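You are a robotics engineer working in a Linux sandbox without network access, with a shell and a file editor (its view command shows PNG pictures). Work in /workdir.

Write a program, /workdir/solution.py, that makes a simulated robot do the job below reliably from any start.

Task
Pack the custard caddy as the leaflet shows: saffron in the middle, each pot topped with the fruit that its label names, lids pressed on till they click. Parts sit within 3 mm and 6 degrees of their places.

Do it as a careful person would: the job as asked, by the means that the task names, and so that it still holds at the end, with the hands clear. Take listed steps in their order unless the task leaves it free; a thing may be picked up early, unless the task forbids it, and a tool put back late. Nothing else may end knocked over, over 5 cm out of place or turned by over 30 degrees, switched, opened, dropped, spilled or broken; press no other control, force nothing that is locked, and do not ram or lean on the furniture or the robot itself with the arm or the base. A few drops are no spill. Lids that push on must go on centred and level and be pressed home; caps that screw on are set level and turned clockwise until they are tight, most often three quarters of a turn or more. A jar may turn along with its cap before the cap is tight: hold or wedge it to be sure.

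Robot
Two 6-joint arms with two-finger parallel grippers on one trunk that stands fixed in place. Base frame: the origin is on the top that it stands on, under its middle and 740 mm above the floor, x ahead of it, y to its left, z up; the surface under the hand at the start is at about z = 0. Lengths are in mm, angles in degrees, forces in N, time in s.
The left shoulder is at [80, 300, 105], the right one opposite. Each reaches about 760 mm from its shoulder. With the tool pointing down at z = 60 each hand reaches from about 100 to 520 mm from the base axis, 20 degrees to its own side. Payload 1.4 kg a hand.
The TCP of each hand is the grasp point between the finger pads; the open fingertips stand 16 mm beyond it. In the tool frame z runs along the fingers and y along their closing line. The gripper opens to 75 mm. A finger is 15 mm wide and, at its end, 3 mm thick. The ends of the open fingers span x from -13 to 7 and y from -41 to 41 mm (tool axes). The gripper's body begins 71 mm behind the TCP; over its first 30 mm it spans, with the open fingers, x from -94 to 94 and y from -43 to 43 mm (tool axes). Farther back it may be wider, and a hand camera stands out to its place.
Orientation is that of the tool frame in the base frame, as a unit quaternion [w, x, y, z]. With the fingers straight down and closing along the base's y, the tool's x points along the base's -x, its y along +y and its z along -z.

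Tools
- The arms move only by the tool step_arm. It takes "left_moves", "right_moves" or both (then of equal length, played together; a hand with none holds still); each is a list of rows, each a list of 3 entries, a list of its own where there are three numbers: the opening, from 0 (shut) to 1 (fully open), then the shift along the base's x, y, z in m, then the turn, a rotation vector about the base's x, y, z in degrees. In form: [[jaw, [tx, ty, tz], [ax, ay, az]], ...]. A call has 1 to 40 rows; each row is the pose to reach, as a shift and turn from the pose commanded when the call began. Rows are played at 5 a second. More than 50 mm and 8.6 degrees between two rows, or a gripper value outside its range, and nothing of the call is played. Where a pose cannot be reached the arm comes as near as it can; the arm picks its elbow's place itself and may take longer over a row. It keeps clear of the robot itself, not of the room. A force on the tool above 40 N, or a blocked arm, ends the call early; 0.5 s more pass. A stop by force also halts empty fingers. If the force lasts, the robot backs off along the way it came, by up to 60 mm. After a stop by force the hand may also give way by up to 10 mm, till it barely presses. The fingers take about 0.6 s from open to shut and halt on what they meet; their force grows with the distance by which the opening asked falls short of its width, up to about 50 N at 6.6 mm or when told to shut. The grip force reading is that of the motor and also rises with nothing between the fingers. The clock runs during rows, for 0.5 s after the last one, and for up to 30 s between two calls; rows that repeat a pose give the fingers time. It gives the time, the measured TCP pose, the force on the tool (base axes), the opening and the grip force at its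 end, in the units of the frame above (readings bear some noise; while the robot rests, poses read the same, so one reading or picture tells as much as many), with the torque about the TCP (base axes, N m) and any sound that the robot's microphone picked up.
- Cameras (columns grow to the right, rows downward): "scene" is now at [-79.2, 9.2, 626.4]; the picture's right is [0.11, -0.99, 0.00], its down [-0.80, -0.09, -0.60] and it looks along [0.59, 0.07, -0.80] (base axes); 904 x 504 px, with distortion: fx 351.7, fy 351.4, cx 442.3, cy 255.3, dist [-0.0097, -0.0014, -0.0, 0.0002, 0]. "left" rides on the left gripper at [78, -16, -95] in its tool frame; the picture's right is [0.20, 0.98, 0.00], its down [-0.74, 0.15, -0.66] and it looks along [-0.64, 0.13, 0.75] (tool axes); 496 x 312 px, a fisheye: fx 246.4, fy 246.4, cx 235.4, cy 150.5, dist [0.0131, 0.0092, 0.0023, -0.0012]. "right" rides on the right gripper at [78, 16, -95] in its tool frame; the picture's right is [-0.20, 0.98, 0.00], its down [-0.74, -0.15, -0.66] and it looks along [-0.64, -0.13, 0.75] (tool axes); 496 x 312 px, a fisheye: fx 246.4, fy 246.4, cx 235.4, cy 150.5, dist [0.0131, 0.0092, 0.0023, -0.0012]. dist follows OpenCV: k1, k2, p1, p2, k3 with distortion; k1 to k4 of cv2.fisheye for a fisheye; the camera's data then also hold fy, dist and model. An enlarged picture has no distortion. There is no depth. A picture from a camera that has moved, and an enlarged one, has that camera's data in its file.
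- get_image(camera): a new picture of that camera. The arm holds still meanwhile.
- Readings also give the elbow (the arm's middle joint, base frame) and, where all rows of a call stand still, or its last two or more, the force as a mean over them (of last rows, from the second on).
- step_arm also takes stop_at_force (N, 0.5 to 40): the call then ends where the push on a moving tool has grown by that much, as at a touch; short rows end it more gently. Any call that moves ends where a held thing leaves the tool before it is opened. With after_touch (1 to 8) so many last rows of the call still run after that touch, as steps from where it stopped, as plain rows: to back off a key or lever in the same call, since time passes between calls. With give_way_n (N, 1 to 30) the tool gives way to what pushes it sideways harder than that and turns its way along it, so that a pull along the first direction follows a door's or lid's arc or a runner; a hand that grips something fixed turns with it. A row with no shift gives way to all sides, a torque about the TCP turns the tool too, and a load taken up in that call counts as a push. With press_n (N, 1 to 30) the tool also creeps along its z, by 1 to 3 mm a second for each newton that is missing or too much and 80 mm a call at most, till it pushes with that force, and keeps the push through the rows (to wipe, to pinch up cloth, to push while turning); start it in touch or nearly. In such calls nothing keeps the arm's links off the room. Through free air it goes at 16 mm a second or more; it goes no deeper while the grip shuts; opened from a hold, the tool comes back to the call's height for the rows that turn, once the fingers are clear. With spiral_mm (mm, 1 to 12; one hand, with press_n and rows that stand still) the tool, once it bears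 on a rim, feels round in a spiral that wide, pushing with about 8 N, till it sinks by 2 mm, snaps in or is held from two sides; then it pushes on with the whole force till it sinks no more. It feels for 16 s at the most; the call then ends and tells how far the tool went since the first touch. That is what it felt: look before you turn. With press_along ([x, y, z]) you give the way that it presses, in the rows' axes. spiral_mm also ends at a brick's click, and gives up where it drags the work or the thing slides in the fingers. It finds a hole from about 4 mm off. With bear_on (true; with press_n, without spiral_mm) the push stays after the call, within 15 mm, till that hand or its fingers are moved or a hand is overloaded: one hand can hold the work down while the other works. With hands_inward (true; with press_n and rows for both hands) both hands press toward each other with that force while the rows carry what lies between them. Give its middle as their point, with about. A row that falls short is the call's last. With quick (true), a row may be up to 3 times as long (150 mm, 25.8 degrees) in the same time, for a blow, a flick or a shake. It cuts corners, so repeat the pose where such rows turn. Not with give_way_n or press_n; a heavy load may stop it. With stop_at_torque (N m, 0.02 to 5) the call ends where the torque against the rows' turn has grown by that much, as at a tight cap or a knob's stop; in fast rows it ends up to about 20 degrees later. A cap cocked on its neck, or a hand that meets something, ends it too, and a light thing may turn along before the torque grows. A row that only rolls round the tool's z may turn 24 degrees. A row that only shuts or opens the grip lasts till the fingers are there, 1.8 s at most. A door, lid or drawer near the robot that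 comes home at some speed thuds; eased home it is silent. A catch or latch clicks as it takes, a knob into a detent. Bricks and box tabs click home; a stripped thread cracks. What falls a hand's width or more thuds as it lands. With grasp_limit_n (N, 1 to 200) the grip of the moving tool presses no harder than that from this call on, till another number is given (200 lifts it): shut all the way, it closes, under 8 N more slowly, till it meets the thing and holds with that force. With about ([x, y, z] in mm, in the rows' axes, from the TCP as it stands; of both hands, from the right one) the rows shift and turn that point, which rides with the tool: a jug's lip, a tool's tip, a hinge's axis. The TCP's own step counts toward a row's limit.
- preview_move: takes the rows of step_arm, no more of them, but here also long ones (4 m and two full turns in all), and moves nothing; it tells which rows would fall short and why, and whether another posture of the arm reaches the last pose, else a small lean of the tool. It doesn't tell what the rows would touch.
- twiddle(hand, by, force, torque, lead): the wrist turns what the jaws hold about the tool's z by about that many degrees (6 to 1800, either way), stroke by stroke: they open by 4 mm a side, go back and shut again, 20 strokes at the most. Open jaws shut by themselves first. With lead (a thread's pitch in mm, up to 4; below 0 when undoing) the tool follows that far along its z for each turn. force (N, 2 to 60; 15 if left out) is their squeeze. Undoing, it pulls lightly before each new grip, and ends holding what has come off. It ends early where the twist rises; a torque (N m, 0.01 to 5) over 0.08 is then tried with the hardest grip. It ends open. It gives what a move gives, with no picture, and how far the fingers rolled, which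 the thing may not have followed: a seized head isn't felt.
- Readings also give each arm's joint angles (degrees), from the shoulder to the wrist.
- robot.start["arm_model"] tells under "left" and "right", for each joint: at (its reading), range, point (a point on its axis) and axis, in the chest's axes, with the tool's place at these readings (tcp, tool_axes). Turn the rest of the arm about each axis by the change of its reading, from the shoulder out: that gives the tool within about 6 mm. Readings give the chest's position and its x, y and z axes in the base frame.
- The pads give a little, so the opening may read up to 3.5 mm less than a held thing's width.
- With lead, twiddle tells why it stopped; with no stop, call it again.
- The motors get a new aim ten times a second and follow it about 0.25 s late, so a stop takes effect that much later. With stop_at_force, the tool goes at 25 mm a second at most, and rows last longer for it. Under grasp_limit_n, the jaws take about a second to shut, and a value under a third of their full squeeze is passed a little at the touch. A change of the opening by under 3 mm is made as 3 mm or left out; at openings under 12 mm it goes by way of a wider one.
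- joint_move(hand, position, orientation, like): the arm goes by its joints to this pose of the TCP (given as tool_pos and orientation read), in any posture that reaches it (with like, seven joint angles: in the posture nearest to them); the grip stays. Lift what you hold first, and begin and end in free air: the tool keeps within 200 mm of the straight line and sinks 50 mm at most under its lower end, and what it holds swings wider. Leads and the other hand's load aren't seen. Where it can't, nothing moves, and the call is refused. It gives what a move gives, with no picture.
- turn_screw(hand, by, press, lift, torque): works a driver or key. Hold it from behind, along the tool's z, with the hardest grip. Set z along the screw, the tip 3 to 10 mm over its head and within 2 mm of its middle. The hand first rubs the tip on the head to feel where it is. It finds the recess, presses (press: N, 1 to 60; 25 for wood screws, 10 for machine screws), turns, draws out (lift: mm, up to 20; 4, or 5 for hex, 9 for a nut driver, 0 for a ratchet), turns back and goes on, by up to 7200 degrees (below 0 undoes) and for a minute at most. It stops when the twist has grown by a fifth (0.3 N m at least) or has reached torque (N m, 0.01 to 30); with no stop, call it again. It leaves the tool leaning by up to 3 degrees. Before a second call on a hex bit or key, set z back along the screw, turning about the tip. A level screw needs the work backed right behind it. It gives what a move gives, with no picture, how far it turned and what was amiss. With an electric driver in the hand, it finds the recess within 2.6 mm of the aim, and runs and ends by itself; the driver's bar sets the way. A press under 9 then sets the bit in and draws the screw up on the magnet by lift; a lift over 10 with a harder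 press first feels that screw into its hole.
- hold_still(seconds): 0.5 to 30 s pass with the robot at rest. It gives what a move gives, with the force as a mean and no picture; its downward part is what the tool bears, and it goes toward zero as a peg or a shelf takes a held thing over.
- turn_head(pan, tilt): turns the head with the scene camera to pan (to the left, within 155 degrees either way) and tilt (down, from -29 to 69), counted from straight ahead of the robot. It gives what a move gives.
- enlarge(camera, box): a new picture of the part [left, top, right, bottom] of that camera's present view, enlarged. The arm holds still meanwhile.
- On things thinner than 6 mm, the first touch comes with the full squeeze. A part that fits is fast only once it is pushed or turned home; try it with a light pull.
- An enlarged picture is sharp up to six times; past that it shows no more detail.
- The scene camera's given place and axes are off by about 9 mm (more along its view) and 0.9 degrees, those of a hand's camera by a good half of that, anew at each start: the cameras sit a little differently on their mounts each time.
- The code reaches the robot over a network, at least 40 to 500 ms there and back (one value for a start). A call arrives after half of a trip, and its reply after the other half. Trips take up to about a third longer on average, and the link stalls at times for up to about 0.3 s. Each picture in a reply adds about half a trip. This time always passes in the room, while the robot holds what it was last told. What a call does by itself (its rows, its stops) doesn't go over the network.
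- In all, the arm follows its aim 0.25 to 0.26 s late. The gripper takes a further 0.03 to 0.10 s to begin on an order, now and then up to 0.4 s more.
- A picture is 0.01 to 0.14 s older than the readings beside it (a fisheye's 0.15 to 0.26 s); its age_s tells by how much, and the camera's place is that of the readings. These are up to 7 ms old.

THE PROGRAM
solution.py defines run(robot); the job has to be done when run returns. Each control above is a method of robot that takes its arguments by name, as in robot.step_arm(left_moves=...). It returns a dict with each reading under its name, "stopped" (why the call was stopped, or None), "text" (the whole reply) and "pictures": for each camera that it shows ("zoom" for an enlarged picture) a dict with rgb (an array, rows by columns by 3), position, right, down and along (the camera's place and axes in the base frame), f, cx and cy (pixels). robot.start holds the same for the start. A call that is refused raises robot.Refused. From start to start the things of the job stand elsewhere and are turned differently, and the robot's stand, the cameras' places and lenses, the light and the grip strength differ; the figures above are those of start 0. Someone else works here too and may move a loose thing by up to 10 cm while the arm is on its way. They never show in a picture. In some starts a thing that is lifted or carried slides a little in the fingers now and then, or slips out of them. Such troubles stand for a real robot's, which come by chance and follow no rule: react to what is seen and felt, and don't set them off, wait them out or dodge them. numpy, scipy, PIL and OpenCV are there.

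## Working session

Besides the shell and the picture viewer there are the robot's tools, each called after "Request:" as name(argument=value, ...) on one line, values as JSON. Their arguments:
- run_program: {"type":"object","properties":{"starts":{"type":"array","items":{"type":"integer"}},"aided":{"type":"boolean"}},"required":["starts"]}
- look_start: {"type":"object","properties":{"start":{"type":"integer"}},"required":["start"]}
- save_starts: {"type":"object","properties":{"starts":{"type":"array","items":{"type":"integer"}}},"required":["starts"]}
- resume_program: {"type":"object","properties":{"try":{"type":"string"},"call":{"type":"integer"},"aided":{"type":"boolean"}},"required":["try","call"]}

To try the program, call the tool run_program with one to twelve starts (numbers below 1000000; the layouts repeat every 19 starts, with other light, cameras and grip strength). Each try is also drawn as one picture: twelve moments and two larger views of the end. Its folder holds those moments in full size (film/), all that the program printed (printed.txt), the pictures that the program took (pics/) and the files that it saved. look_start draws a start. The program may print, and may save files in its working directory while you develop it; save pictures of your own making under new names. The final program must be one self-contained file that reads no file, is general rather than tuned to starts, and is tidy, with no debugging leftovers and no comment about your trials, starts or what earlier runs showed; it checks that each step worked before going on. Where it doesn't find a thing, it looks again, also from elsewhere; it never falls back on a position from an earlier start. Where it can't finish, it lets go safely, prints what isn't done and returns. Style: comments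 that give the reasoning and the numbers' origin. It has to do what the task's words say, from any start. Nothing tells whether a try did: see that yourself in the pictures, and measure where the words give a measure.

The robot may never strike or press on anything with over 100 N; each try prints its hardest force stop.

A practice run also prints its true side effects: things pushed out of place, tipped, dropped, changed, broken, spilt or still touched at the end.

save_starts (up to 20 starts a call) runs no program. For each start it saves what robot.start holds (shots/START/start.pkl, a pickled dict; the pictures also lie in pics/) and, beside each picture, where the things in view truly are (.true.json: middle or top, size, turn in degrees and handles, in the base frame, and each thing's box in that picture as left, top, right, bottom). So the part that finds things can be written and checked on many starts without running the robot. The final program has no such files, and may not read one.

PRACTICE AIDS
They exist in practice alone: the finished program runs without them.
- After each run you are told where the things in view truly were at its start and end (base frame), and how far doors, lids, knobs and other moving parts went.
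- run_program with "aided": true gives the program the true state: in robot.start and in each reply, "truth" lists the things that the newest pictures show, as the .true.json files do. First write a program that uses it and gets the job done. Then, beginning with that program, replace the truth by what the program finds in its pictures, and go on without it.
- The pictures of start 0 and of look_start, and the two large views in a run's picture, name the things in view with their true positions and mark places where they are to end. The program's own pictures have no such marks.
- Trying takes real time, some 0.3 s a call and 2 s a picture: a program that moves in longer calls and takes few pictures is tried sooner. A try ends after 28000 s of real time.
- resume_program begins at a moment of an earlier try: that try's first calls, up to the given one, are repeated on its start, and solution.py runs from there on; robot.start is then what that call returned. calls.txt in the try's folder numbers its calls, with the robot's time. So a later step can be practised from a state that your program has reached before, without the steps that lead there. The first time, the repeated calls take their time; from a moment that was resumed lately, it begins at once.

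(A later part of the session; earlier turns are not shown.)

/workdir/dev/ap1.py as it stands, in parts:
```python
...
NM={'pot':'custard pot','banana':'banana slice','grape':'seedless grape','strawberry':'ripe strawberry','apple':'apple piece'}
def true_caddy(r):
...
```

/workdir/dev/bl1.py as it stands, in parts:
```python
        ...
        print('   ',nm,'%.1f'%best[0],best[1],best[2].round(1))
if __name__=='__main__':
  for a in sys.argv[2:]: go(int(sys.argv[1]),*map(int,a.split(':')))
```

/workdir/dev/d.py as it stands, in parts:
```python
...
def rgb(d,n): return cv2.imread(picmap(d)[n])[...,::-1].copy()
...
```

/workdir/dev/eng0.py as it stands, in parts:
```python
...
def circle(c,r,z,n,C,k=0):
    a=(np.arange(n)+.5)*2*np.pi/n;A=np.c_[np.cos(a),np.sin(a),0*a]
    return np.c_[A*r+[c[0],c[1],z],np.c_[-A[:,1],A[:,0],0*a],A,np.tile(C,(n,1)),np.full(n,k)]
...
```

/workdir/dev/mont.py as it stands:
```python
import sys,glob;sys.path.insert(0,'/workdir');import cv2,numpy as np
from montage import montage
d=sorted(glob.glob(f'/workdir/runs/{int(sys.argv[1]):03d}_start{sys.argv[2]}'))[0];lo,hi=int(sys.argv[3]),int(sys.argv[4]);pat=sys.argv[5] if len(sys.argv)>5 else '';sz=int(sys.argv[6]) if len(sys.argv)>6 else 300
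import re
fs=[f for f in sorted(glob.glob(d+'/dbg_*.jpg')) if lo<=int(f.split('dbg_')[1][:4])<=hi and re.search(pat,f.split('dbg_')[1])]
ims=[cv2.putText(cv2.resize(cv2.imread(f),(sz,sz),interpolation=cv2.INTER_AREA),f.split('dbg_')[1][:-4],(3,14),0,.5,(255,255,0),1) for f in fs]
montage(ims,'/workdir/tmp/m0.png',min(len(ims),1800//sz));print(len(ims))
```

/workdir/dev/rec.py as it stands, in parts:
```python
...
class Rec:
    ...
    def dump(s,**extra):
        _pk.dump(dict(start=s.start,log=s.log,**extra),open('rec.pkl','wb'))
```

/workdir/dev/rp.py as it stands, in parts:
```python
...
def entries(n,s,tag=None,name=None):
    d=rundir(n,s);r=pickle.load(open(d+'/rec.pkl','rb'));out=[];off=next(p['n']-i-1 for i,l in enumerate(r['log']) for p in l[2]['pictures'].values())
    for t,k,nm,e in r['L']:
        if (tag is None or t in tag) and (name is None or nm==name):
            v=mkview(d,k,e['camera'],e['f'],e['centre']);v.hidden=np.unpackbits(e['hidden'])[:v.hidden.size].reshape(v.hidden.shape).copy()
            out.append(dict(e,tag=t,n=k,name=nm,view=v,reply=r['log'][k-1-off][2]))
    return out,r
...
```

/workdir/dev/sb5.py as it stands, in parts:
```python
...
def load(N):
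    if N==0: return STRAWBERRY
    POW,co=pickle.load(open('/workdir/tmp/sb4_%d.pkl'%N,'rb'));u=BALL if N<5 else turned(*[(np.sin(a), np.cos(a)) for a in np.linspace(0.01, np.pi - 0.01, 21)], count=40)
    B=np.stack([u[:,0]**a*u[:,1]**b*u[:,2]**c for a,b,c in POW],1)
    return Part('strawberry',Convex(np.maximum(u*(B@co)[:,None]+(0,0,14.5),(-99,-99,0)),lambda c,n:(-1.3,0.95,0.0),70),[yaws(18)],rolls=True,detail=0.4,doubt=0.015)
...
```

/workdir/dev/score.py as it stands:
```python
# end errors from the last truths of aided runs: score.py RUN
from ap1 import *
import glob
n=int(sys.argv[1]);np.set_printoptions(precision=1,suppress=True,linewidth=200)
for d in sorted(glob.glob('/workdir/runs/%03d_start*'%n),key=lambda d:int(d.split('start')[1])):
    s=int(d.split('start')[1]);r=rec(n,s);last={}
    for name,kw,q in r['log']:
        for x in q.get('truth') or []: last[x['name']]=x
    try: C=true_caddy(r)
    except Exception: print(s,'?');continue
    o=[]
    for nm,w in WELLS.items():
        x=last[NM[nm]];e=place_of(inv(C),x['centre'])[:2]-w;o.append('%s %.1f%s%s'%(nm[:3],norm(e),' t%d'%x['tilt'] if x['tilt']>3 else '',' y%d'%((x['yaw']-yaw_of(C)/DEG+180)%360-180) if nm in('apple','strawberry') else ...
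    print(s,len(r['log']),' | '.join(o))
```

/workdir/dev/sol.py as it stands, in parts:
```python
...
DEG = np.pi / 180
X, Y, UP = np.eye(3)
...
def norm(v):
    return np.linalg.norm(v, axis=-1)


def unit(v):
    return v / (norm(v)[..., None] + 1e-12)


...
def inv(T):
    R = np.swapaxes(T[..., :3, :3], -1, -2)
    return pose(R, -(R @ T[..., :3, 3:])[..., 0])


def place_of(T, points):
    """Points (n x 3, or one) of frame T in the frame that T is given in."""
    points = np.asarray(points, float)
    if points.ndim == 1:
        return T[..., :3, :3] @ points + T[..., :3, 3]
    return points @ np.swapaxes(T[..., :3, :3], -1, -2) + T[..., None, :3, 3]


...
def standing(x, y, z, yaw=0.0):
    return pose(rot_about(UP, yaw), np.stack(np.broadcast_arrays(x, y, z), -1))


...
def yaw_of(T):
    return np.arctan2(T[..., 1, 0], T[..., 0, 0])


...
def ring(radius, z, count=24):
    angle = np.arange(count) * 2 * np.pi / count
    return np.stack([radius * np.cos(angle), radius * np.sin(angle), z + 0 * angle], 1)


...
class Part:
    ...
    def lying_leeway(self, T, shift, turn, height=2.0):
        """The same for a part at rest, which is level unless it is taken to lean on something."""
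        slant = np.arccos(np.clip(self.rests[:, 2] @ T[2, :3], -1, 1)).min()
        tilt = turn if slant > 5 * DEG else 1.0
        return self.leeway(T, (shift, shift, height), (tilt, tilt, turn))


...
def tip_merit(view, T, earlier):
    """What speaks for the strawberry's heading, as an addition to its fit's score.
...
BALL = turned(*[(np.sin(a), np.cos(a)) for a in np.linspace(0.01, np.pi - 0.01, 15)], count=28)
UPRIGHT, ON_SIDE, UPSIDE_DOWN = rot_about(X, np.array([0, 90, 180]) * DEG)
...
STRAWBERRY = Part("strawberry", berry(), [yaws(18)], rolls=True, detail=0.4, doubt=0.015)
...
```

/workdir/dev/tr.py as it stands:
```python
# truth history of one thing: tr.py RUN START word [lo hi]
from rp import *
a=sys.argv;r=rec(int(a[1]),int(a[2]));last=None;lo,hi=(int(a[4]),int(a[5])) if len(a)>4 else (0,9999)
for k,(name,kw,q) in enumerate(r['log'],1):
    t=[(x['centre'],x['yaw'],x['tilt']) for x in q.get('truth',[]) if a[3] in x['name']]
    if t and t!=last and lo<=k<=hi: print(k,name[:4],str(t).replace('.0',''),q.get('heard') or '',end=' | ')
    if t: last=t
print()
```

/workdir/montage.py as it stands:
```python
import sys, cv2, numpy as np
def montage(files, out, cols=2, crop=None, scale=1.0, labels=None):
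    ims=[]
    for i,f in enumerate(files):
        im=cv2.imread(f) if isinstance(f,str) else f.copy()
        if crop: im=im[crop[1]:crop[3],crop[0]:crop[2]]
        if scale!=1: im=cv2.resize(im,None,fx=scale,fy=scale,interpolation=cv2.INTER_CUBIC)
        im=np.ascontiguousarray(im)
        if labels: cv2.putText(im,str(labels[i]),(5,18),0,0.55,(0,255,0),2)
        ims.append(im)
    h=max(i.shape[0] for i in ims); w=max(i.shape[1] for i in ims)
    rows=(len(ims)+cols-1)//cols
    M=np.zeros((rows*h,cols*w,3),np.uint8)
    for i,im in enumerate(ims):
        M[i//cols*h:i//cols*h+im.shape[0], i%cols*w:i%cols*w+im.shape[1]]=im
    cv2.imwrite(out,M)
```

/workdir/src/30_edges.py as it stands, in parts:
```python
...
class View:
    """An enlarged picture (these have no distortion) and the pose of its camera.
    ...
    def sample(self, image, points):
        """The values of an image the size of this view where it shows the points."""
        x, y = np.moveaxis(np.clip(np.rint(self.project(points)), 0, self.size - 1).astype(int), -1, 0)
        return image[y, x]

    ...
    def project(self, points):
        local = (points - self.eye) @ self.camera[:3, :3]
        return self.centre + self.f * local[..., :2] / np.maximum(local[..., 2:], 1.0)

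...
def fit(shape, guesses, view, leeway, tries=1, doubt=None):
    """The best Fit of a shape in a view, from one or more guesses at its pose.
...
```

```bash
cd /workdir/dev && grep -n "strawberry\|banana\|TROUBLE" ../runs/067_start307/trace.txt | grep -v survey | cut -c1-230 | head -50; python3 tr.py 067 307 strawberry 0 260 | tr '|' '\n' | head -20 | tr '\n' '|'
```

```text
35:85 plan pot banana cost 3.6 left final (True, True, 0) lean 15 at [335. 265.  37.]
80:162 plan pot strawberry cost 2.9 left final (True, True, 0) lean 0 at [445. 346.  37.]
112:223 plan strawberry strawberry cost 6.2 right final (True, False, 0) lean 15 at [ 233. -113.   15.]
113:227 inspect strawberry sc 0.74 sh 1.00 d [ 0.4  0.1 -0.4] [ 0.   0.  -5.3] tilt 0
114:229 inspect strawberry sc 0.83 sh 1.00 d [ 0.2 -0.  -0.2] [0.  0.  2.3] tilt 0
115:232 inspect strawberry sc 0.85 sh 1.00 d [-0.3 -0.   0.5] [0.  0.  4.4] tilt 0
118:235 in hand strawberry sc 0.85 sh 0.66 d [ 1.1 -2.3  0.4] [-0.  -0.  -1.3] tilt 0 (0.85 0.89)
119:237 in hand strawberry sc 0.82 sh 0.66 d [ 2.  -1.6  0.4] [ 0.   0.  -0.6] tilt 0 (0.82 0.86)
121:240 in hand strawberry sc 0.78 sh 0.67 d [ 1.9 -1.5  0.4] [-0.  -0.  -0.1] tilt 0 (0.78 0.83)
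126:246 placed strawberry sc 0.78 sh 0.87 d [-0.7  0.1 -0. ] [ 0.   0.  -1.6] tilt 0 (0.78 0.77) TRUE tilt 0 z [55.0, 84.0] local [-50.1 -52.4  69. ] yaw 123 seen [-50.  -50.8  69.6] yaw -2
128:250 placed strawberry sc 0.72 sh 1.00 d [-1.6 -0.2 -0. ] [ 0.   0.  -0.2] tilt 0 (0.72 0.72) TRUE tilt 0 z [55.0, 84.0] local [-50.1 -52.4  69. ] yaw 123 seen [-49.7 -51.7  69.6] yaw -2
129:250 plan banana banana cost 9.3 left final (True, True, 0) lean 15 at [487. 196.  18.]
130:254 inspect banana sc 0.85 sh 1.00 d [ 0.5 -0.1  0.4] [ 0.5 -0.3 -0. ] tilt 0
132:256 inspect banana sc 0.80 sh 1.00 d [-0.1  1.8  0.2] [ 0.5 -0.1  0. ] tilt 1
133:259 inspect banana sc 0.79 sh 1.00 d [-0.4 -0.2 -0.1] [-0.5  0.3  0. ] tilt 0
136:262 in hand banana sc 0.90 sh 0.59 d [ 0.  -0.2 -0.1] [-0.2 -1.4 -0. ] tilt 1 (0.90 0.90)
137:264 in hand banana sc 0.90 sh 0.59 d [-0.1 -0.2 -0.1] [-1.3 -0.8  0. ] tilt 0 (0.90 0.90)
139:267 in hand banana sc 0.86 sh 0.59 d [-0.1 -0.2 -0. ] [-1.3 -0.8  0. ] tilt 0 (0.86 0.86)
141:268 TROUBLE the banana can't be put there from this grip
143:290 pinpoint banana [ 420. -208.   18.] t0 -> t1 value 0.85 TRUE off [-2.  2.  3.] t0
147:297 placed strawberry sc 0.78 sh 1.00 d [-1.7 -0.   0. ] [ 0.   0.  -1.8] tilt 0 (0.78 0.78) TRUE tilt 0 z [55.0, 84.0] local [-50.1 -52.4  69. ] yaw 123 seen [-49.9 -51.9  69.6] yaw -2
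154:308 plan banana banana cost 6.5 right final (True, True, 0) lean 15 at [ 420. -207.   21.]
155:312 inspect banana sc 0.77 sh 1.00 d [-0.6 -0.4 -1.2] [-0.  -0.7  0. ] tilt 1
157:314 inspect banana sc 0.78 sh 1.00 d [ 0.3 -1.7  0.1] [ 0.6 -0.3  0. ] tilt 0
158:318 inspect banana sc 0.84 sh 1.00 d [ 0.2  0.1 -0.9] [-0.1 -1.2  0. ] tilt 2
161:321 in hand banana sc 0.95 sh 0.61 d [ 0.1  0.1 -0. ] [-0.3  0.1 -0. ] tilt 1 (0.95 0.95)
162:323 in hand banana sc 0.84 sh 0.60 d [-0.1  0.2 -0. ] [-1.5  1.4  0. ] tilt 2 (0.84 0.84)
164:326 in hand banana sc 0.82 sh 0.63 d [-0.1  0.1 -0. ] [-1.6  1.3  0. ] tilt 0 (0.82 0.83)
170:337 placed banana sc 0.83 sh 0.96 d [ 1.2 -0.6  0. ] [-0.5 -0.2 -0. ] tilt 1 (0.83 0.83) TRUE tilt 0 z [55.0, 71.0] local [51.1 51.4 63. ] yaw -174 seen [50.6 51.2 63.2] yaw 140
172:341 placed banana sc 0.75 sh 1.00 d [ 1.5 -0.3  0. ] [0.4 0.5 0. ] tilt 1 (0.75 0.74) TRUE tilt 0 z [55.0, 71.0] local [51.1 51.4 63. ] yaw -174 seen [50.2 51.5 63.2] yaw 140
208:408 plan lid strawberry cost 4.1 right final (True, True, 0) lean 15 at [ 318. -430.   29.]
225:443 plan lid banana cost 4.3 right final (True, True, 0) lean 15 at [ 317. -328.   31.]
1 step [([225, -103, 14], 10, 0)]  | 233 step [([226, -106, 14], 11, 1)]  | 234 step [([226, -105, 55], 11, 1)]  | 236 step [([317, 66, 94], 34, 1)]  | 239 step [([315, 65, 81], 34, 1)]  | 242 step [([314, 66, 70], 33, 1)]  | 244 step [([314, 65, 69], 32, 0)]  | |
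```

```bash
cd /workdir/dev && sed -n '/plan banana/,/plan lid/p' ../runs/067_start301/trace.txt | grep -v "^[0-9]* caddy" | cut -c1-200 | head -70
```

```text
298 plan banana banana cost 20.9 left final (False, True, 0) lean 8 at [236. 255.  14.]
302 inspect banana sc 0.89 sh 1.00 d [-1.4  1.   1.8] [-0.2 -0.4 -0.2] tilt 31
302 seeds [-0.51, -0.05, 0.86]
307 inspect banana sc 0.90 sh 1.00 d [ 0.4 -0.1 -0.7] [-0.3  2.4 -0. ] tilt 28
307 seeds [-0.47, -0.04, 0.88]
311 inspect banana sc 0.88 sh 1.00 d [-0.8 -0.2  1.1] [ 0.1 -2.4 -0.1] tilt 31
311 seeds [-0.51, -0.04, 0.86]
315 inspect banana sc 0.89 sh 1.00 d [ 1.7 -0.1 -0.5] [-0.1  2.3  0.1] tilt 28
325 inspect banana sc 0.91 sh 1.00 d [ 0.6 -0.4  0. ] [-1.1 -0.7 -0.6] tilt 29
325 before grip [-0.9 -1.  -1.3] [0.7 0.7 0.4] F [-0.3, -2.0, 0.6] w 48.1   
326 gripped w 29.2 f 1.8
328 in hand banana sc 0.40 sh 0.81 d [ 1.5  4.7 -5.3] [-1.6  1.7 -0.8] tilt 27 (0.15 0.40)
330 slip banana at [ 260. -164.   85.]: stopped in row 14 (right hand): the held thing left the tool; the commanded pose is now the measured one
330 TROUBLE the banana slipped in the fingers
341 survey cad[315,-111,14] lem[375,59,20] lid[354,-553,21] lid[418,-373,31] lid[354,-446,31] lid[318,-373,31]
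345 search 
345 fallen banana [ 260. -157.   73.] t5 0.85 1.00 0.94 TRUE off [-7.  0. 10.] t0
353 pinpoint banana [ 262. -159.   73.] t4 -> t1 value 0.79 TRUE off [-1. -0.  2.] t0
356 placed apple sc 0.93 sh 1.00 d [ 1.  0. -0.] [ 0.4  0.2 -0.5] tilt 0 (0.93 0.93) TRUE tilt 0 z [55.0, 77.0] local [-50.8  49.9  66. ] yaw -1 seen [-51.   49.9  65.9] yaw -0
359 placed strawberry sc 0.79 sh 1.00 d [-0.5  0.8 -0. ] [ 0.   0.  -1.3] tilt 0 (0.79 0.78) TRUE tilt 0 z [55.0, 84.0] local [-50.6 -50.2  69. ] yaw 2 seen [-49.3 -50.9  69.6] yaw -1
362 placed grape sc 0.86 sh 1.00 d [1.  0.3 0. ] [ 0.   0.  23.4] tilt 0 (0.86 0.84) TRUE tilt 0 z [55.0, 77.0] local [ 48.6 -50.   66. ] yaw 26 seen [ 49.1 -50.4  65.9] yaw 23
365 placed tin sc 0.77 sh 1.00 d [-0.3 -0.3  1.7] [ 0.1 -0.1  0. ] tilt 0 (0.77 0.77) TRUE tilt 0 z [11.0, 50.0] local [-0.2  1.5 31. ] yaw 42 seen [ 0.3  0.4 32.1] yaw -0
365 plan banana banana cost 10.6 right final (True, True, 2) lean 8 at [ 266. -159.   64.]
368 inspect banana sc 0.78 sh 1.00 d [1.7 0.5 0. ] [ 0.5 -0.3  0. ] tilt 1
368 seeds [-0.01, -0.01, 1.0]
371 inspect banana sc 0.71 sh 1.00 d [ 1.2 -0.   0. ] [-0.1  0.1  0. ] tilt 1
371 seeds [-0.01, -0.01, 1.0]
374 inspect banana sc 0.78 sh 1.00 d [-1.4 -1.6 -0.1] [1.3 0.7 0. ] tilt 2
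378 inspect banana sc 0.82 sh 1.00 d [-0.4 -0.3 -0. ] [-1.4 -0.1 -0. ] tilt 0
378 before grip [-0.4 -0.1 -1.2] [1.  0.4 0.1] F [-0.3, 0.4, 0.0] w 48.1   
379 gripped w 29.6 f 1.4
380 slip banana at [ 268. -160.  107.]: None
380 TROUBLE the banana slipped in the fingers
391 survey cad[315,-111,14] lem[375,59,20] lid[354,-553,21] lid[418,-373,31] lid[354,-446,31] lid[318,-373,31]
395 search 
395 fallen banana [ 262. -158.   71.] t4 0.81 1.00 0.96 TRUE off [-6.  0.  8.] t0
403 pinpoint banana [ 264. -159.   71.] t4 -> t1 value 0.77 TRUE off [-1.  0.  1.] t0
406 placed apple sc 0.92 sh 1.00 d [ 1.1  0.2 -0. ] [ 0.4  0.2 -0.4] tilt 0 (0.92 0.91) TRUE tilt 0 z [55.0, 77.0] local [-50.8  49.9  66. ] yaw -1 seen [-51.1  49.8  65.9] yaw -0
409 placed strawberry sc 0.80 sh 1.00 d [-0.3  0.8 -0. ] [ 0.   0.  -1.8] tilt 0 (0.80 0.79) TRUE tilt 0 z [55.0, 84.0] local [-50.6 -50.2  69. ] yaw 2 seen [-49.5 -50.9  69.6] yaw -2
412 placed grape sc 0.84 sh 1.00 d [1.1 0.2 0. ] [ 0.   0.  22.6] tilt 0 (0.84 0.81) TRUE tilt 0 z [55.0, 77.0] local [ 48.6 -50.   66. ] yaw 26 seen [ 48.9 -50.3  65.9] yaw 23
415 placed tin sc 0.75 sh 1.00 d [-0.4 -0.2  0.2] [-0.  -0.4  0. ] tilt 0 (0.75 0.74) TRUE tilt 0 z [11.0, 50.0] local [-0.2  1.5 31. ] yaw 42 seen [ 0.4  0.3 30.6] yaw -0
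415 plan banana banana cost 7.1 right final (True, True, 3) lean 0 at [ 267. -159.   64.]
418 inspect banana sc 0.73 sh 1.00 d [ 1.   0.8 -0. ] [-0.   0.4  0. ] tilt 0
418 seeds [-0.0, 0.0, 1.0]
422 inspect banana sc 0.79 sh 1.00 d [ 0.3 -0.2 -0. ] [ 0.6  0.2 -0. ] tilt 0
425 inspect banana sc 0.84 sh 1.00 d [-0.3 -0.4 -0. ] [-1.8 -0.5 -0. ] tilt 2
425 before grip [ 0.  -0.6 -1.1] [1.9 0.8 0.1] F [-1.0, 0.4, 0.7] w 48.1   
426 gripped w 30.3 f 1.5
428 in hand banana sc 0.83 sh 0.66 d [-0.5  2.5 -2.7] [-0.8  0.4  0. ] tilt 2 (0.83 0.92)
431 in hand banana sc 0.87 sh 0.69 d [-0.2  0.2 -5.6] [-3.1  0.1  0. ] tilt 3 (0.36 0.87)
434 in hand banana sc 0.84 sh 0.69 d [ 0.1  0.  -0. ] [-0.2 -0.1 -0. ] tilt 0 (0.84 0.84)
438 down [ 0.1 -0.6  0.1] [ 0.1  0.1 -0.1] F [-0.4, 0.5, 0.3] w 26.3 1.5  
441 placed banana sc 0.80 sh 1.00 d [ 1.5 -0.6  0. ] [ 0.1 -0.2 -0. ] tilt 0 (0.80 0.80) TRUE tilt 0 z [55.0, 71.0] local [48.3 50.1 63. ] yaw -130 seen [48.4 50.5 63.2] yaw -95
445 placed banana sc 0.88 sh 1.00 d [ 1.6 -0.5  0. ] [ 0.5  0.6 -0. ] tilt 1 (0.88 0.89) TRUE tilt 0 z [55.0, 71.0] local [48.3 50.1 63. ] yaw -130 seen [48.4 50.4 63.2] yaw -95
445 plan lid strawberry cost 3.9 right final (True, True, 0) lean 8 at [ 318. -373.   31.]
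```

```bash
cd /workdir/dev && for r in 061 062 067; do python3 score.py $r; done | sed -E 's/.*(app [^|]*)\|.*(str [^|]*)\|.*/\1 \2/' | tr '\n' ';'; python3 mont.py 067 307 226 251 strawberry 300; ls ../tmp/m0.png
```

```text
app 0.3 y0  str 0.6 y0 ;app 1.2 y1  str 0.4 y0 ;app 1.3 y0  str 0.5 y5 ;app 1.0 y0  str 0.2 y-6 ;app 0.8 y0  str 1.4 y0 ;app 2.2 y0  str 0.5 y0 ;app 0.9 y0  str 1.7 y-2 ;app 1.5 y-1  str 0.3 y-1 ;app 1.8 y-1  str 0.8 y0 ;app 1.0 y-1  str 0.4 y2 ;app 1.1 y0  str 0.9 y0 ;app 1.4 y1  str 2.1 y0 ;app 0.8 y0  str 0.7 y-2 ;app 0.5 y1  str 0.9 y5 ;app 0.5 y0  str 0.5 y-3 ;app 0.7 y0  str 2.0 y1 ;app 0.7 y1  str 1.2 y1 ;app 1.3 y0  str 0.5 y0 ;app 2.0 y0  str 0.4 y-1 ;app 2.0 y1  str 0.6 y2 ;app 0.5 y0  str 1.5 y2 ;app 1.8 y0  str 1.3 y2 ;app 1.9 y0  str 0.6 y-4 ;app 1.5 y0  str 0.8 y-4 ;app 0.8 y0  str 1.9 y-2 ;app 0.4 y0  str 0.6 y-6 ;app 1.1 y0  str 0.6 y-1 ;app 0.7 y0  str 2.1 y122 ;app 0.4 y0  str 0.8 y-1 ;app 0.9 y0  str 0.5 y0 ;app 1.5 y0  str 0.8 y-1 ;app 0.3 y0  str 1.1 y-1 ;8
../tmp/m0.png
```

View /workdir/tmp/m0.png

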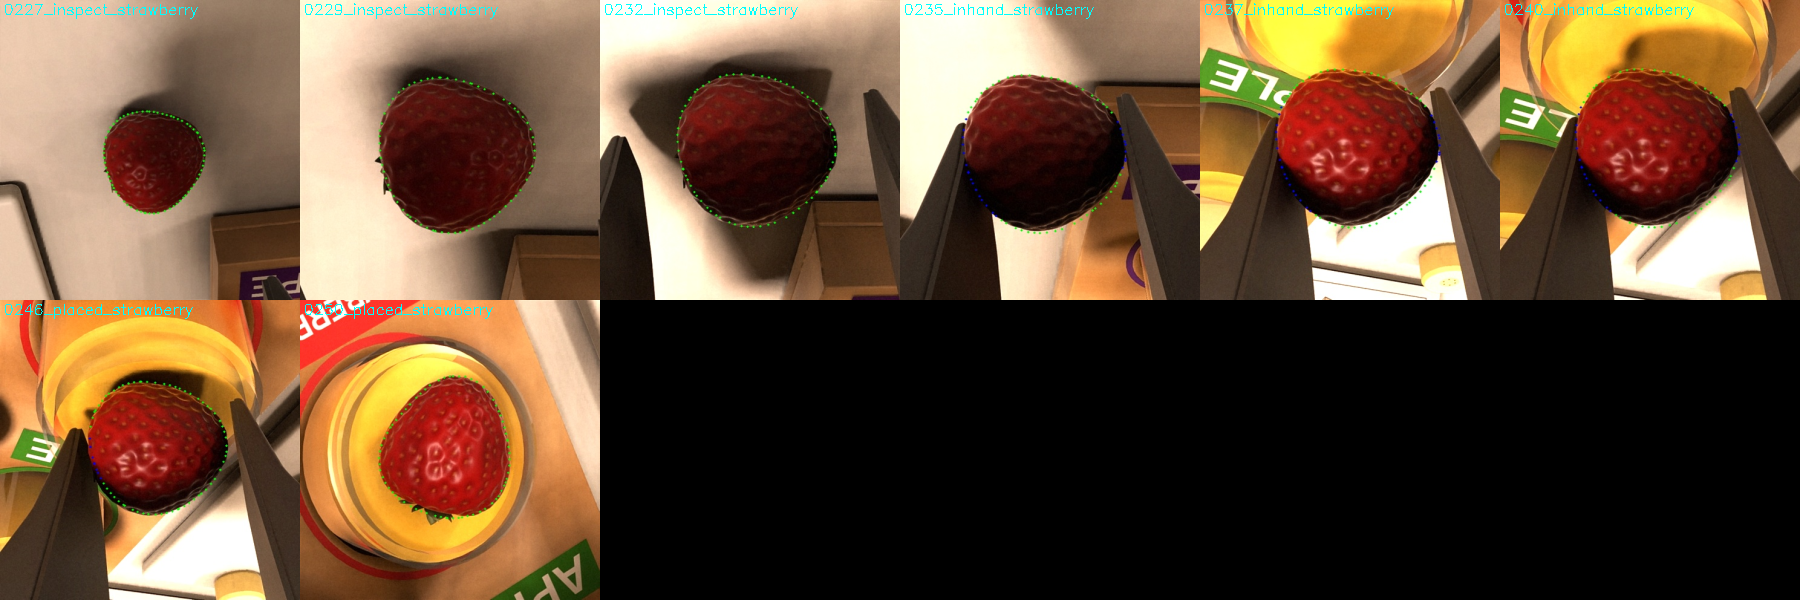

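```bash
cd /workdir/dev && python3 tr.py 067 306 grape 0 470 | tr '|' '\n' | head -30 | tr '\n' '|'; echo; grep -n "grape" ../runs/067_start306/trace.txt | grep -v survey | cut -c1-200; for r in 039 061 062 067; do python3 score.py $r; done | grep -o "[a-z]* [0-9.]* t[0-9]*" | tr '\n' ';'
```

```text
1 step [([212, -403, 11], -156, 138)]  | 292 step [([211, -403, 12], -153, 138)]  | 293 step [([213, -404, 52], -153, 138)]  | 295 step [([296, -91, 97], 157, 138)]  | 296 step [([287, -63, 95], 153, 138)]  | 299 step [([285, -64, 83], 153, 138)]  | 302 step [([285, -65, 72], 153, 138)]  | 304 step [([286, -65, 71], 153, 138)]  | 306 step [([287, -64, 66], 151, 138)]  | 310 step [([285, -68, 67], 149, 138)]  | 311 step [([288, -68, 68], 149, 138)]  | 313 step [([288, -68, 66], 149, 138)]  | |
51:118 plan pot grape cost 3.4 left final (True, True, 0) lean 15 at [318. 280.  37.]
148:282 plan grape grape cost 6.4 right final (True, True, 0) lean 0 at [ 212. -395.   11.]
149:286 inspect grape sc 0.59 sh 1.00 d [ 0.9 -0.8 -3.3] [  0.    0.  -30.8] tilt 0
150:288 inspect grape sc 0.70 sh 1.00 d [ 1.   0.3 -0.4] [ 0.   0.  -3.5] tilt 0
151:291 inspect grape sc 0.81 sh 1.00 d [ 0.  -0.8  0.8] [0.  0.  5.4] tilt 0
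154:294 in hand grape sc 0.79 sh 0.60 d [ 0.4 -0.  -0. ] [-0.   0.   0.3] tilt 0 (0.79 0.79)
155:297 in hand grape sc 0.75 sh 0.58 d [ 0.1 -0.3  0.2] [-0. -0.  0.] tilt 1 (0.75 0.76)
157:300 in hand grape sc 0.72 sh 0.62 d [ 0.1 -0.3  0.1] [ 0.  -0.   0.2] tilt 0 (0.72 0.74)
163:308 placed grape sc 0.81 sh 1.00 d [-1.   2.8 -0. ] [0.  0.  1.7] tilt 0 (0.81 0.81) TRUE tilt 138 z [48.0, 85.0] local [ 46.2 -51.3  66. ] yaw -120 seen [ 47.2 -51.   65.9] yaw 77
168:315 placed grape sc 0.80 sh 0.92 d [ 0.  -0.8  0. ] [ 0.   0.  -2.4] tilt 0 (0.80 0.78) TRUE tilt 138 z [48.0, 85.0] local [ 50.2 -50.4  66. ] yaw -122 seen [ 50.8 -50.   65.9] yaw 72
170:319 placed grape sc 0.82 sh 1.00 d [-0.4 -0.4 -0. ] [ 0.   0.  -2.9] tilt 0 (0.82 0.82) TRUE tilt 138 z [48.0, 85.0] local [ 50.2 -50.4  66. ] yaw -122 seen [ 50.4 -50.5  65.9] yaw 70
222:428 plan lid grape cost 3.6 right final (True, True, 0) lean 8 at [ 318. -262.   31.]
ban 43.6 t123;gra 0.5 t138;ban 1.4 t180;ban 1.0 t180;ban 0.7 t180;ban 1.8 t180;ban 0.8 t180;gra 1.1 t138;
```

```bash
cd /workdir/dev && cat rp.py | head -40; cat d.py | head -40
```

```text
from d import *
import sol
PARTS={p.name:p for p in (POT,LID,TIN,BANANA,GRAPE,STRAWBERRY,APPLE,LEMON)}
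def entries(n,s,tag=None,name=None):
    d=rundir(n,s);r=pickle.load(open(d+'/rec.pkl','rb'));out=[];off=next(p['n']-i-1 for i,l in enumerate(r['log']) for p in l[2]['pictures'].values())
    for t,k,nm,e in r['L']:
        if (tag is None or t in tag) and (name is None or nm==name):
            v=mkview(d,k,e['camera'],e['f'],e['centre']);v.hidden=np.unpackbits(e['hidden'])[:v.hidden.size].reshape(v.hidden.shape).copy()
            out.append(dict(e,tag=t,n=k,name=nm,view=v,reply=r['log'][k-1-off][2]))
    return out,r
def st(A,B):
    s=step_between(A,B);return '%s %s'%(s[:3].round(1),(s[3:]/DEG).round(1))
SH={x.name:x for x in (POT,LID,TIN,BANANA,GRAPE,STRAWBERRY,APPLE,LEMON,Board,Leaflet,Post,Plate,Caddy)}
class FakeRobot:
    Refused=KeyError
    def __init__(s,start): s.start=start
def job_at(n,s,k):
    d=pickle.load(open(rundir(n,s)+'/state_%04d.pkl'%k,'rb'));j=Job(FakeRobot(d['start']));f=lambda L:[Thing(SH[n],T) for n,T in L]
    j.caddy=Thing(Caddy,d['caddy']);j.fixed=f(d['fixed']);j.loose=f(d['loose']);j.packed={(SH[p],w):Thing(SH[p],T) for p,w,T in d['packed']}
    for a,(e,lead,jaw,c) in zip(j.arms,d['arms']): a.model=ArmModel(a.side,a.model.given_mount,e);a.lead,a.jaw,a.calibrated=lead,jaw,c
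    return j
import os;os.environ['OMP_NUM_THREADS']=os.environ['OPENBLAS_NUM_THREADS']='1'
import sys,pickle,glob,time,json
sys.path[:0]=['/workdir/dev','/workdir']
from sol import *
from montage import montage
np.set_printoptions(suppress=True,linewidth=170,precision=3)
def rundir(n,s=None): return sorted(glob.glob(f'/workdir/runs/{n:03d}_start{"*" if s is None else s}'))[0]
def rec(n,s=None): return pickle.load(open(rundir(n,s)+'/rec.pkl','rb'))
import functools
@functools.lru_cache(None)
def picmap(d):
    log=pickle.load(open(d+'/rec.pkl','rb'))['log'];ns=[p['n'] for l in log for p in l[2]['pictures'].values()]
    fs=[f for f in sorted(glob.glob(d+'/pics/*.png'),key=lambda f:int(f.split('/')[-1].split('_')[0])) if '/000_' not in f]
    if len(fs)!=len(ns): print('picmap',len(fs),len(ns));fs=fs[-len(ns):]
    return dict(zip(ns,fs))
def rgb(d,n): return cv2.imread(picmap(d)[n])[...,::-1].copy()
def mkview(d,n,camera,f,centre,hidden=None):
    v=View({'rgb':rgb(d,n),'f':f,'cx':centre[0],'cy':centre[1]},camera)
    if hidden is not None: v.hidden=hidden.copy()
    return v
def draw(v,shape=None,T=None,scale=1,col=(0,255,0),im=None,gain=1):
    if im is None:
        im=cv2.resize(np.clip(v.rgb[...,::-1]*float(gain),0,255).astype(np.uint8),None,fx=scale,fy=scale,interpolation=cv2.INTER_AREA if scale<1 else cv2.INTER_CUBIC)
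    if shape is not None:
        rows=shape.edges(place_of(inv(T),v.eye));W=place_of(T,rows[:,:3]);P=v.project(W);ok=v.shows(W)
        for p,o in zip((P+.5)*scale-.5,ok):
            if abs(p).max()<5000: cv2.circle(im,(int(p[0]*8),int(p[1]*8)),8,col if o else (255,0,0),-1,cv2.LINE_AA,3)
    return im
```

```bash
cd /workdir/dev && cat > sb9.py <<'EOF'
from ap1 import *
import glob
out=[]
for n in (61,62,67):
  for d in sorted(glob.glob('/workdir/runs/%03d_start*'%n)):
    s=int(d.split('start')[1]);E,r=entries(n,s,('placed','inspect','caddy'));C=true_caddy(r);cad=None;first=True
    for e in E:
        if e['tag']=='caddy': cad=e['pose'];continue
        if e['name']!='strawberry': continue
        th=[x for x in r['log'][e['n']-1][2].get('truth',[]) if x['name']==NM['strawberry']]
        if not th: continue
        v=e['view'];mid=place_of(e['pose'],STRAWBERRY.solid.middle);el=np.arcsin(unit(v.eye-mid)[2])/DEG
        yaw=th[0]['yaw']*DEG-yaw_of(C)+yaw_of(cad)
        out.append(dict(run=n,start=s,n=e['n'],tag=e['tag'],first=first,rgb=v.rgb,camera=v.camera,f=v.f,centre=v.centre,hidden=v.hidden,pose=e['pose'],guess=e['guess'],yaw=yaw,el=el,dist=norm(v.eye-mid),tilt=th[0]['tilt']));first=False
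pickle.dump(out,open('/workdir/tmp/sb9.pkl','wb'))
for nm,sel in (('first',lambda o:o['first']),('near',lambda o:o['tag']=='inspect' and not o['first']),('top',lambda o:o['tag']=='placed' and o['dist']>160),('rel',lambda o:o['tag']=='placed' and o['dist']<160)):
    L=[o for o in out if sel(o)];print(nm,len(L),'el',np.percentile([o['el'] for o in L],[0,50,100]).round(),'yaw err',[int(round(((yaw_of(o['pose'])-o['yaw'])/DEG+180)%360-180)) for o in L])
EOF
python3 sb9.py
```

```text
first 32 el [48. 53. 76.] yaw err [-2, 3, 2, 0, -1, 1, 1, 2, 0, 4, -1, 1, -1, 1, -4, 2, 1, -1, 2, -3, -1, 1, -1, -125, 2, 0, -2, -129, 3, 0, 4, 4]
near 70 el [36. 47. 72.] yaw err [-2, 0, 2, -2, 1, 0, 0, 6, -2, -2, 1, -2, 2, -1, 0, 0, 0, 0, 3, -2, 1, 1, -2, 3, 1, 3, 0, -6, -4, 1, 1, 0, -1, 1, -2, -1, -1, -1, 0, 1, -3, -4, -1, -3, -1, -5, -1, 1, -123, -123, -1, -3, 1, 5, -1, 2, 0, 5, 0, 0, -127, -123, 1, 2, -1, 1, 1, 2, -1, 1]
top 47 el [58. 72. 85.] yaw err [0, 1, -4, 3, 3, 1, -1, -1, -3, -1, 1, -1, 1, -1, -1, 1, -4, -3, -1, -1, -1, 0, 0, 0, -1, 0, 1, 1, 1, 0, 1, -1, 1, 0, -4, -4, 0, 0, -1, -1, 0, -124, -124, 0, 1, -1, 0]
rel 33 el [35. 38. 61.] yaw err [-3, 3, 3, -3, 1, 4, -1, 2, -3, 1, 0, 0, 6, -2, -6, 1, 2, 3, 3, 0, 2, -1, 2, -3, 4, -1, 2, -3, -124, -6, 1, 2, -6]
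```

```bash
cd /workdir/dev && cat > sb10.py <<'EOF'
from d import *
O=pickle.load(open('/workdir/tmp/sb9.pkl','rb'))
def view(o):
    v=View({'rgb':o['rgb'],'f':o['f'],'cx':o['centre'][0],'cy':o['centre'][1]},o['camera']);v.hidden=o['hidden'].copy();return v
def true_pose(o):
    T=o['pose'];e=(yaw_of(T)-o['yaw']+np.pi)%(2*np.pi)-np.pi
    return T if abs(e)<0.3 else standing(*T[:3,3],o['yaw'])
if __name__=='__main__':
    tiles=[]
    for o in [o for o in O if o['first']]:
        v=view(o);T=true_pose(o);c=v.project(place_of(T,STRAWBERRY.solid.middle));r=26*v.f/o['dist']
        M=np.array([[100/r,0,100-c[0]*100/r],[0,100/r,100-c[1]*100/r]])
        im=cv2.warpAffine(np.clip(v.rgb[...,::-1]*min(2.5,170/v.rgb.mean()),0,255).astype(np.uint8),M,(200,200),flags=cv2.INTER_AREA)
        p=M@np.r_[v.project(place_of(T,np.array([2.7,-22,15.5]))),1];cv2.circle(im,(int(p[0]),int(p[1])),3,(255,0,0),1)
        cv2.putText(im,'%d'%o['start'],(2,12),0,.45,(255,0,0));tiles.append(im)
    cv2.imwrite('/workdir/tmp/m0.png',np.vstack([np.hstack(tiles[k:k+8]) for k in range(0,32,8)]))
EOF
python3 sb10.py
```

```text
(no output)
```

View /workdir/tmp/m0.png

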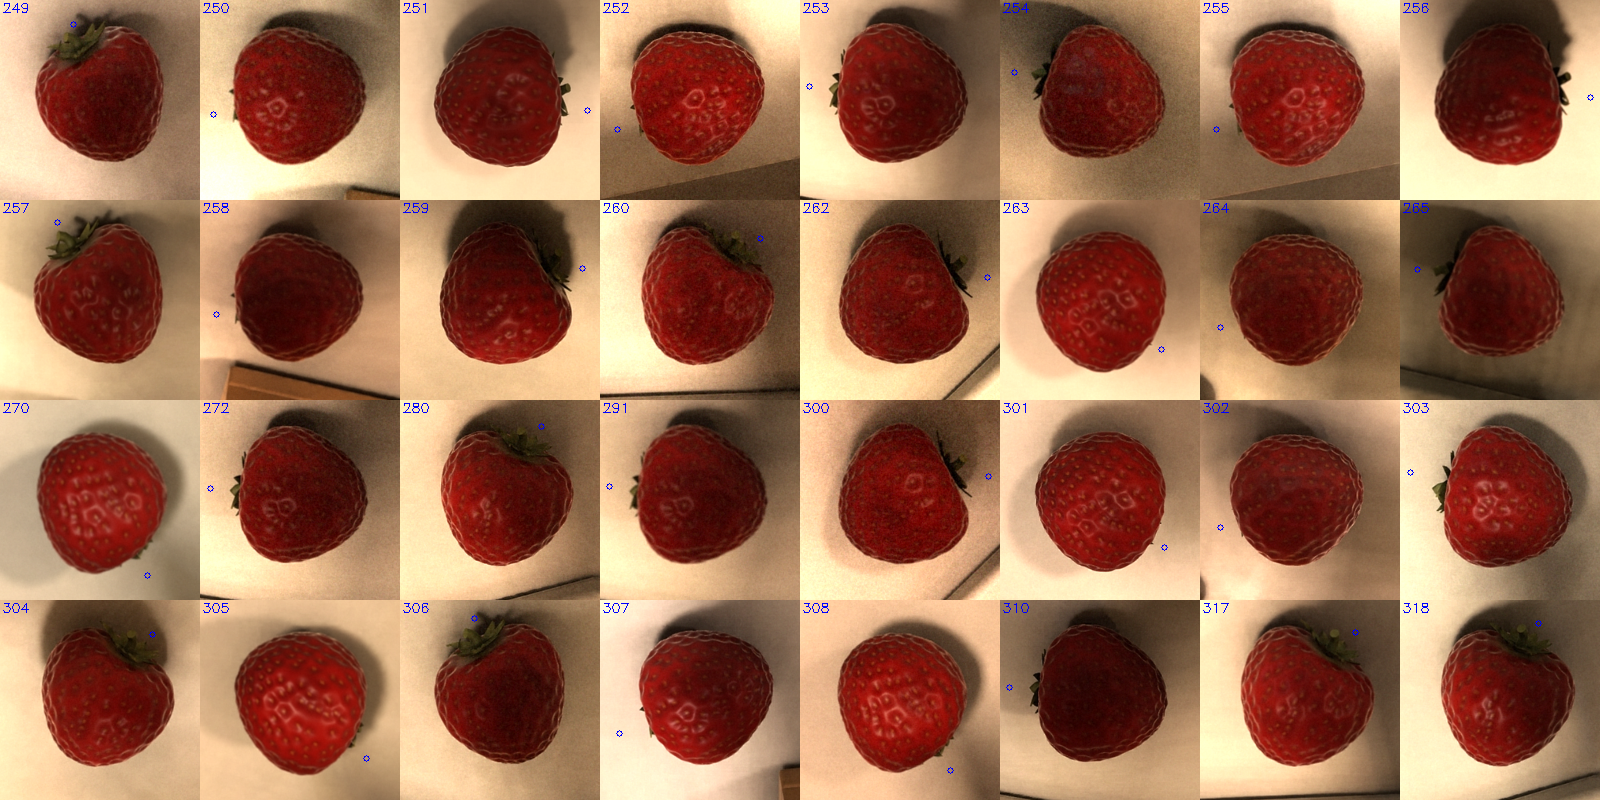

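```bash
cd /workdir/dev && cat > sb11.py <<'EOF'
from sb10 import *
part=STRAWBERRY
for nm,sel in (('first',lambda o:o['first']),('top',lambda o:o['tag']=='placed' and o['dist']>160)):
  R=[]
  for o in [o for o in O if sel(o)]:
    v=view(o);v.plain=nm=='first';T=true_pose(o)
    G=standing(*T[:3,3],np.arange(18)*20*DEG+7*DEG)
    F=[fit(part,g,v,part.lying_leeway(g,4,8,2.0 if nm=='first' else .5),2) for g in G]
    e=np.array([abs((yaw_of(f.pose)-o['yaw']+np.pi)%(2*np.pi)-np.pi)/DEG for f in F]);sc=np.array([f.score*f.shown for f in F]);tm=np.array([tip_merit(v,f.pose,np.zeros((4,4))) for f in F])
    ge=((yaw_of(o['guess'])-o['yaw'])/DEG+180)%360-180
    R.append((o['start'],sc[e<15].max()-sc[e>40].max(),(sc+tm)[e<15].max()-(sc+tm)[e>40].max(),ge))
  print(nm,' '.join('%d:%.2f/%.2f(%d)'%r for r in R))
EOF
time python3 sb11.py
```

```text
first 249:-0.03/0.13(0) 250:0.02/-0.06(2) 251:0.03/0.01(0) 252:-0.00/-0.05(0) 253:0.06/0.11(1) 254:0.12/0.32(1) 255:0.06/0.03(0) 256:0.14/0.12(3) 257:0.07/0.27(0) 258:0.00/0.04(0) 259:0.10/0.30(-2) 260:0.03/0.23(-1) 262:0.17/0.34(0) 263:0.09/0.16(2) 264:0.01/0.03(-1) 265:0.09/0.21(-127) 270:0.07/0.08(1) 272:0.05/0.16(1) 280:0.04/0.30(0) 291:0.03/0.04(0) 300:0.19/0.36(0) 301:0.07/0.16(0) 302:0.02/0.01(1) 303:0.06/-0.00(-129) 304:0.05/0.22(0) 305:0.15/0.11(0) 306:0.01/0.17(0) 307:0.00/-0.04(-124) 308:0.07/0.09(0) 310:0.02/0.10(3) 317:0.03/0.27(-1) 318:0.00/0.23(-1)
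top 249:0.10/0.28(-2) 250:0.09/0.08(3) 251:0.02/0.23(3) 252:0.05/-0.00(-2) 253:-0.02/0.18(0) 254:0.09/0.09(3) 254:0.16/0.22(0) 255:0.09/0.31(-1) 256:0.04/0.25(2) 257:0.17/0.24(-2) 258:0.09/0.04(0) 259:0.12/0.06(0) 260:0.01/0.15(6) 262:0.14/0.32(-1) 262:0.13/0.19(2) 263:0.11/0.10(-6) 263:-0.04/0.11(-5) 263:-0.01/0.13(-5) 264:0.11/0.02(1) 264:0.11/0.12(3) 264:0.10/0.10(3) 264:0.11/-0.01(3) 265:0.11/0.29(1) 265:0.14/0.35(-1) 265:0.16/0.37(-1) 270:0.12/0.33(2) 270:0.05/0.18(-1) 270:0.06/0.19(-1) 272:0.06/0.06(2) 280:0.05/0.27(0) 291:0.11/0.08(1) 291:0.14/0.19(-2) 300:0.11/0.25(0) 301:0.02/0.09(2) 301:0.05/0.07(-2) 301:0.04/0.05(-2) 302:0.11/0.01(-2) 303:0.08/0.20(3) 304:0.16/0.24(0) 305:0.08/0.02(2) 306:0.12/0.29(-2) 307:0.11/0.27(-123) 307:0.09/0.21(-122) 308:0.14/0.33(-6) 310:0.04/0.26(1) 317:0.12/0.31(1) 318:0.04/0.25(-6)
real	0m42.971s
user	0m42.350s
sys	0m0.643s
```

```bash
cd /workdir/dev && cat > sb12.py <<'EOF'
from sb10 import *
import os
part=STRAWBERRY;fn='/workdir/tmp/sb12.pkl'
S=[o for o in O if o['first']]+[o for o in O if o['tag']=='placed' and o['dist']>160]
if not os.path.exists(fn):
    FF=[]
    for o in S:
        v=view(o);v.plain=o['first'];T=true_pose(o);G=standing(*T[:3,3],np.arange(18)*20*DEG+7*DEG)
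        FF.append([(f.score*f.shown,f.pose) for f in [fit(part,g,v,part.lying_leeway(g,4,8,2.0 if o['first'] else .5),2) for g in G]])
    pickle.dump(FF,open(fn,'wb'))
FF=pickle.load(open(fn,'rb'));V=[view(o) for o in S]
def tm(view,T,blur,lt,rd,base,y,wt):
    def colours(points): return view.sample(view.colours(blur), place_of(T, points))
    leaves = np.vstack([ring(2, 0, 6), ring(4.5, 0, 12)]) @ ON_SIDE.T + (2.7, y, 15.5)
    light, red, _ = (colours(leaves) - np.median(colours(9 * BALL + 14 * UP), 0)).T
    facing = -unit(place_of(inv(T), view.eye))[1]
    return (np.mean((red < rd) & (light < lt)) - base) * np.clip(facing + 0.25, 0, 0.3)*wt
res=[]
import itertools
for a in itertools.product((1,2),(.6,.4,.2,0),(-.3,-.5),(0.3,0.15,0),(-14.5,-15.2,-16),(1,2)):
    M=[]
    for o,F,v in zip(S,FF,V):
        e=np.array([abs((yaw_of(T)-o['yaw']+np.pi)%(2*np.pi)-np.pi)/DEG for s,T in F]);sc=np.array([s+tm(v,T,*a) if s>max(F,key=lambda f:f[0])[0]-.2 else -1 for s,T in F])
        M.append(sc[e<15].max()-sc[e>40].max())
    M=np.array(M);res.append((np.exp(-M/.04).mean(),a,np.sort(M[:32])[:6].round(2),np.sort(M[32:])[:6].round(2)))
for r in sorted(res,key=lambda r:r[0])[:10]+[r for r in res if r[1]==(2,.6,-.5,.3,-15.2,1)]: print('%.3f'%r[0],*r[1:])
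EOF
time timeout 550 python3 sb12.py
```

```text
0.098 (1, 0, -0.5, 0.15, -15.2, 2) [-0.02  0.01  0.02  0.03  0.03  0.03] [0.06 0.07 0.11 0.11 0.13 0.14]
0.119 (1, 0, -0.5, 0.15, -15.2, 1) [-0.02  0.01  0.01  0.02  0.02  0.02] [0.08 0.08 0.08 0.09 0.09 0.1 ]
0.136 (1, 0, -0.5, 0, -15.2, 1) [-0.01  0.    0.    0.01  0.01  0.02] [0.06 0.09 0.09 0.09 0.1  0.1 ]
0.152 (2, 0, -0.5, 0.15, -15.2, 1) [-0.04  0.    0.    0.01  0.02  0.02] [0.06 0.07 0.07 0.08 0.09 0.09]
0.155 (2, 0, -0.5, 0, -15.2, 1) [-0.02  0.    0.    0.01  0.01  0.01] [0.05 0.07 0.07 0.08 0.1  0.1 ]
0.156 (2, 0, -0.5, 0.15, -15.2, 2) [-0.05  0.    0.    0.01  0.01  0.01] [0.07 0.07 0.08 0.09 0.1  0.1 ]
0.160 (1, 0, -0.5, 0.15, -14.5, 1) [-0.01 -0.01  0.    0.01  0.01  0.01] [0.02 0.03 0.06 0.07 0.07 0.07]
0.169 (1, 0, -0.5, 0.3, -15.2, 1) [-0.07 -0.02  0.01  0.03  0.03  0.04] [0.05 0.06 0.07 0.09 0.09 0.09]
0.177 (1, 0, -0.5, 0, -15.2, 2) [-0.02 -0.01 -0.01 -0.01  0.    0.  ] [0.07 0.07 0.09 0.11 0.14 0.16]
0.184 (1, 0.2, -0.5, 0.3, -15.2, 1) [-0.04 -0.02 -0.02 -0.02 -0.02  0.01] [0.05 0.07 0.07 0.08 0.09 0.1 ]
0.278 (2, 0.6, -0.5, 0.3, -15.2, 1) [-0.06 -0.05 -0.04 -0.    0.01  0.01] [-0.01 -0.    0.01  0.02  0.02  0.04]
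real	1m27.694s
user	1m27.068s
sys	0m0.663s
```

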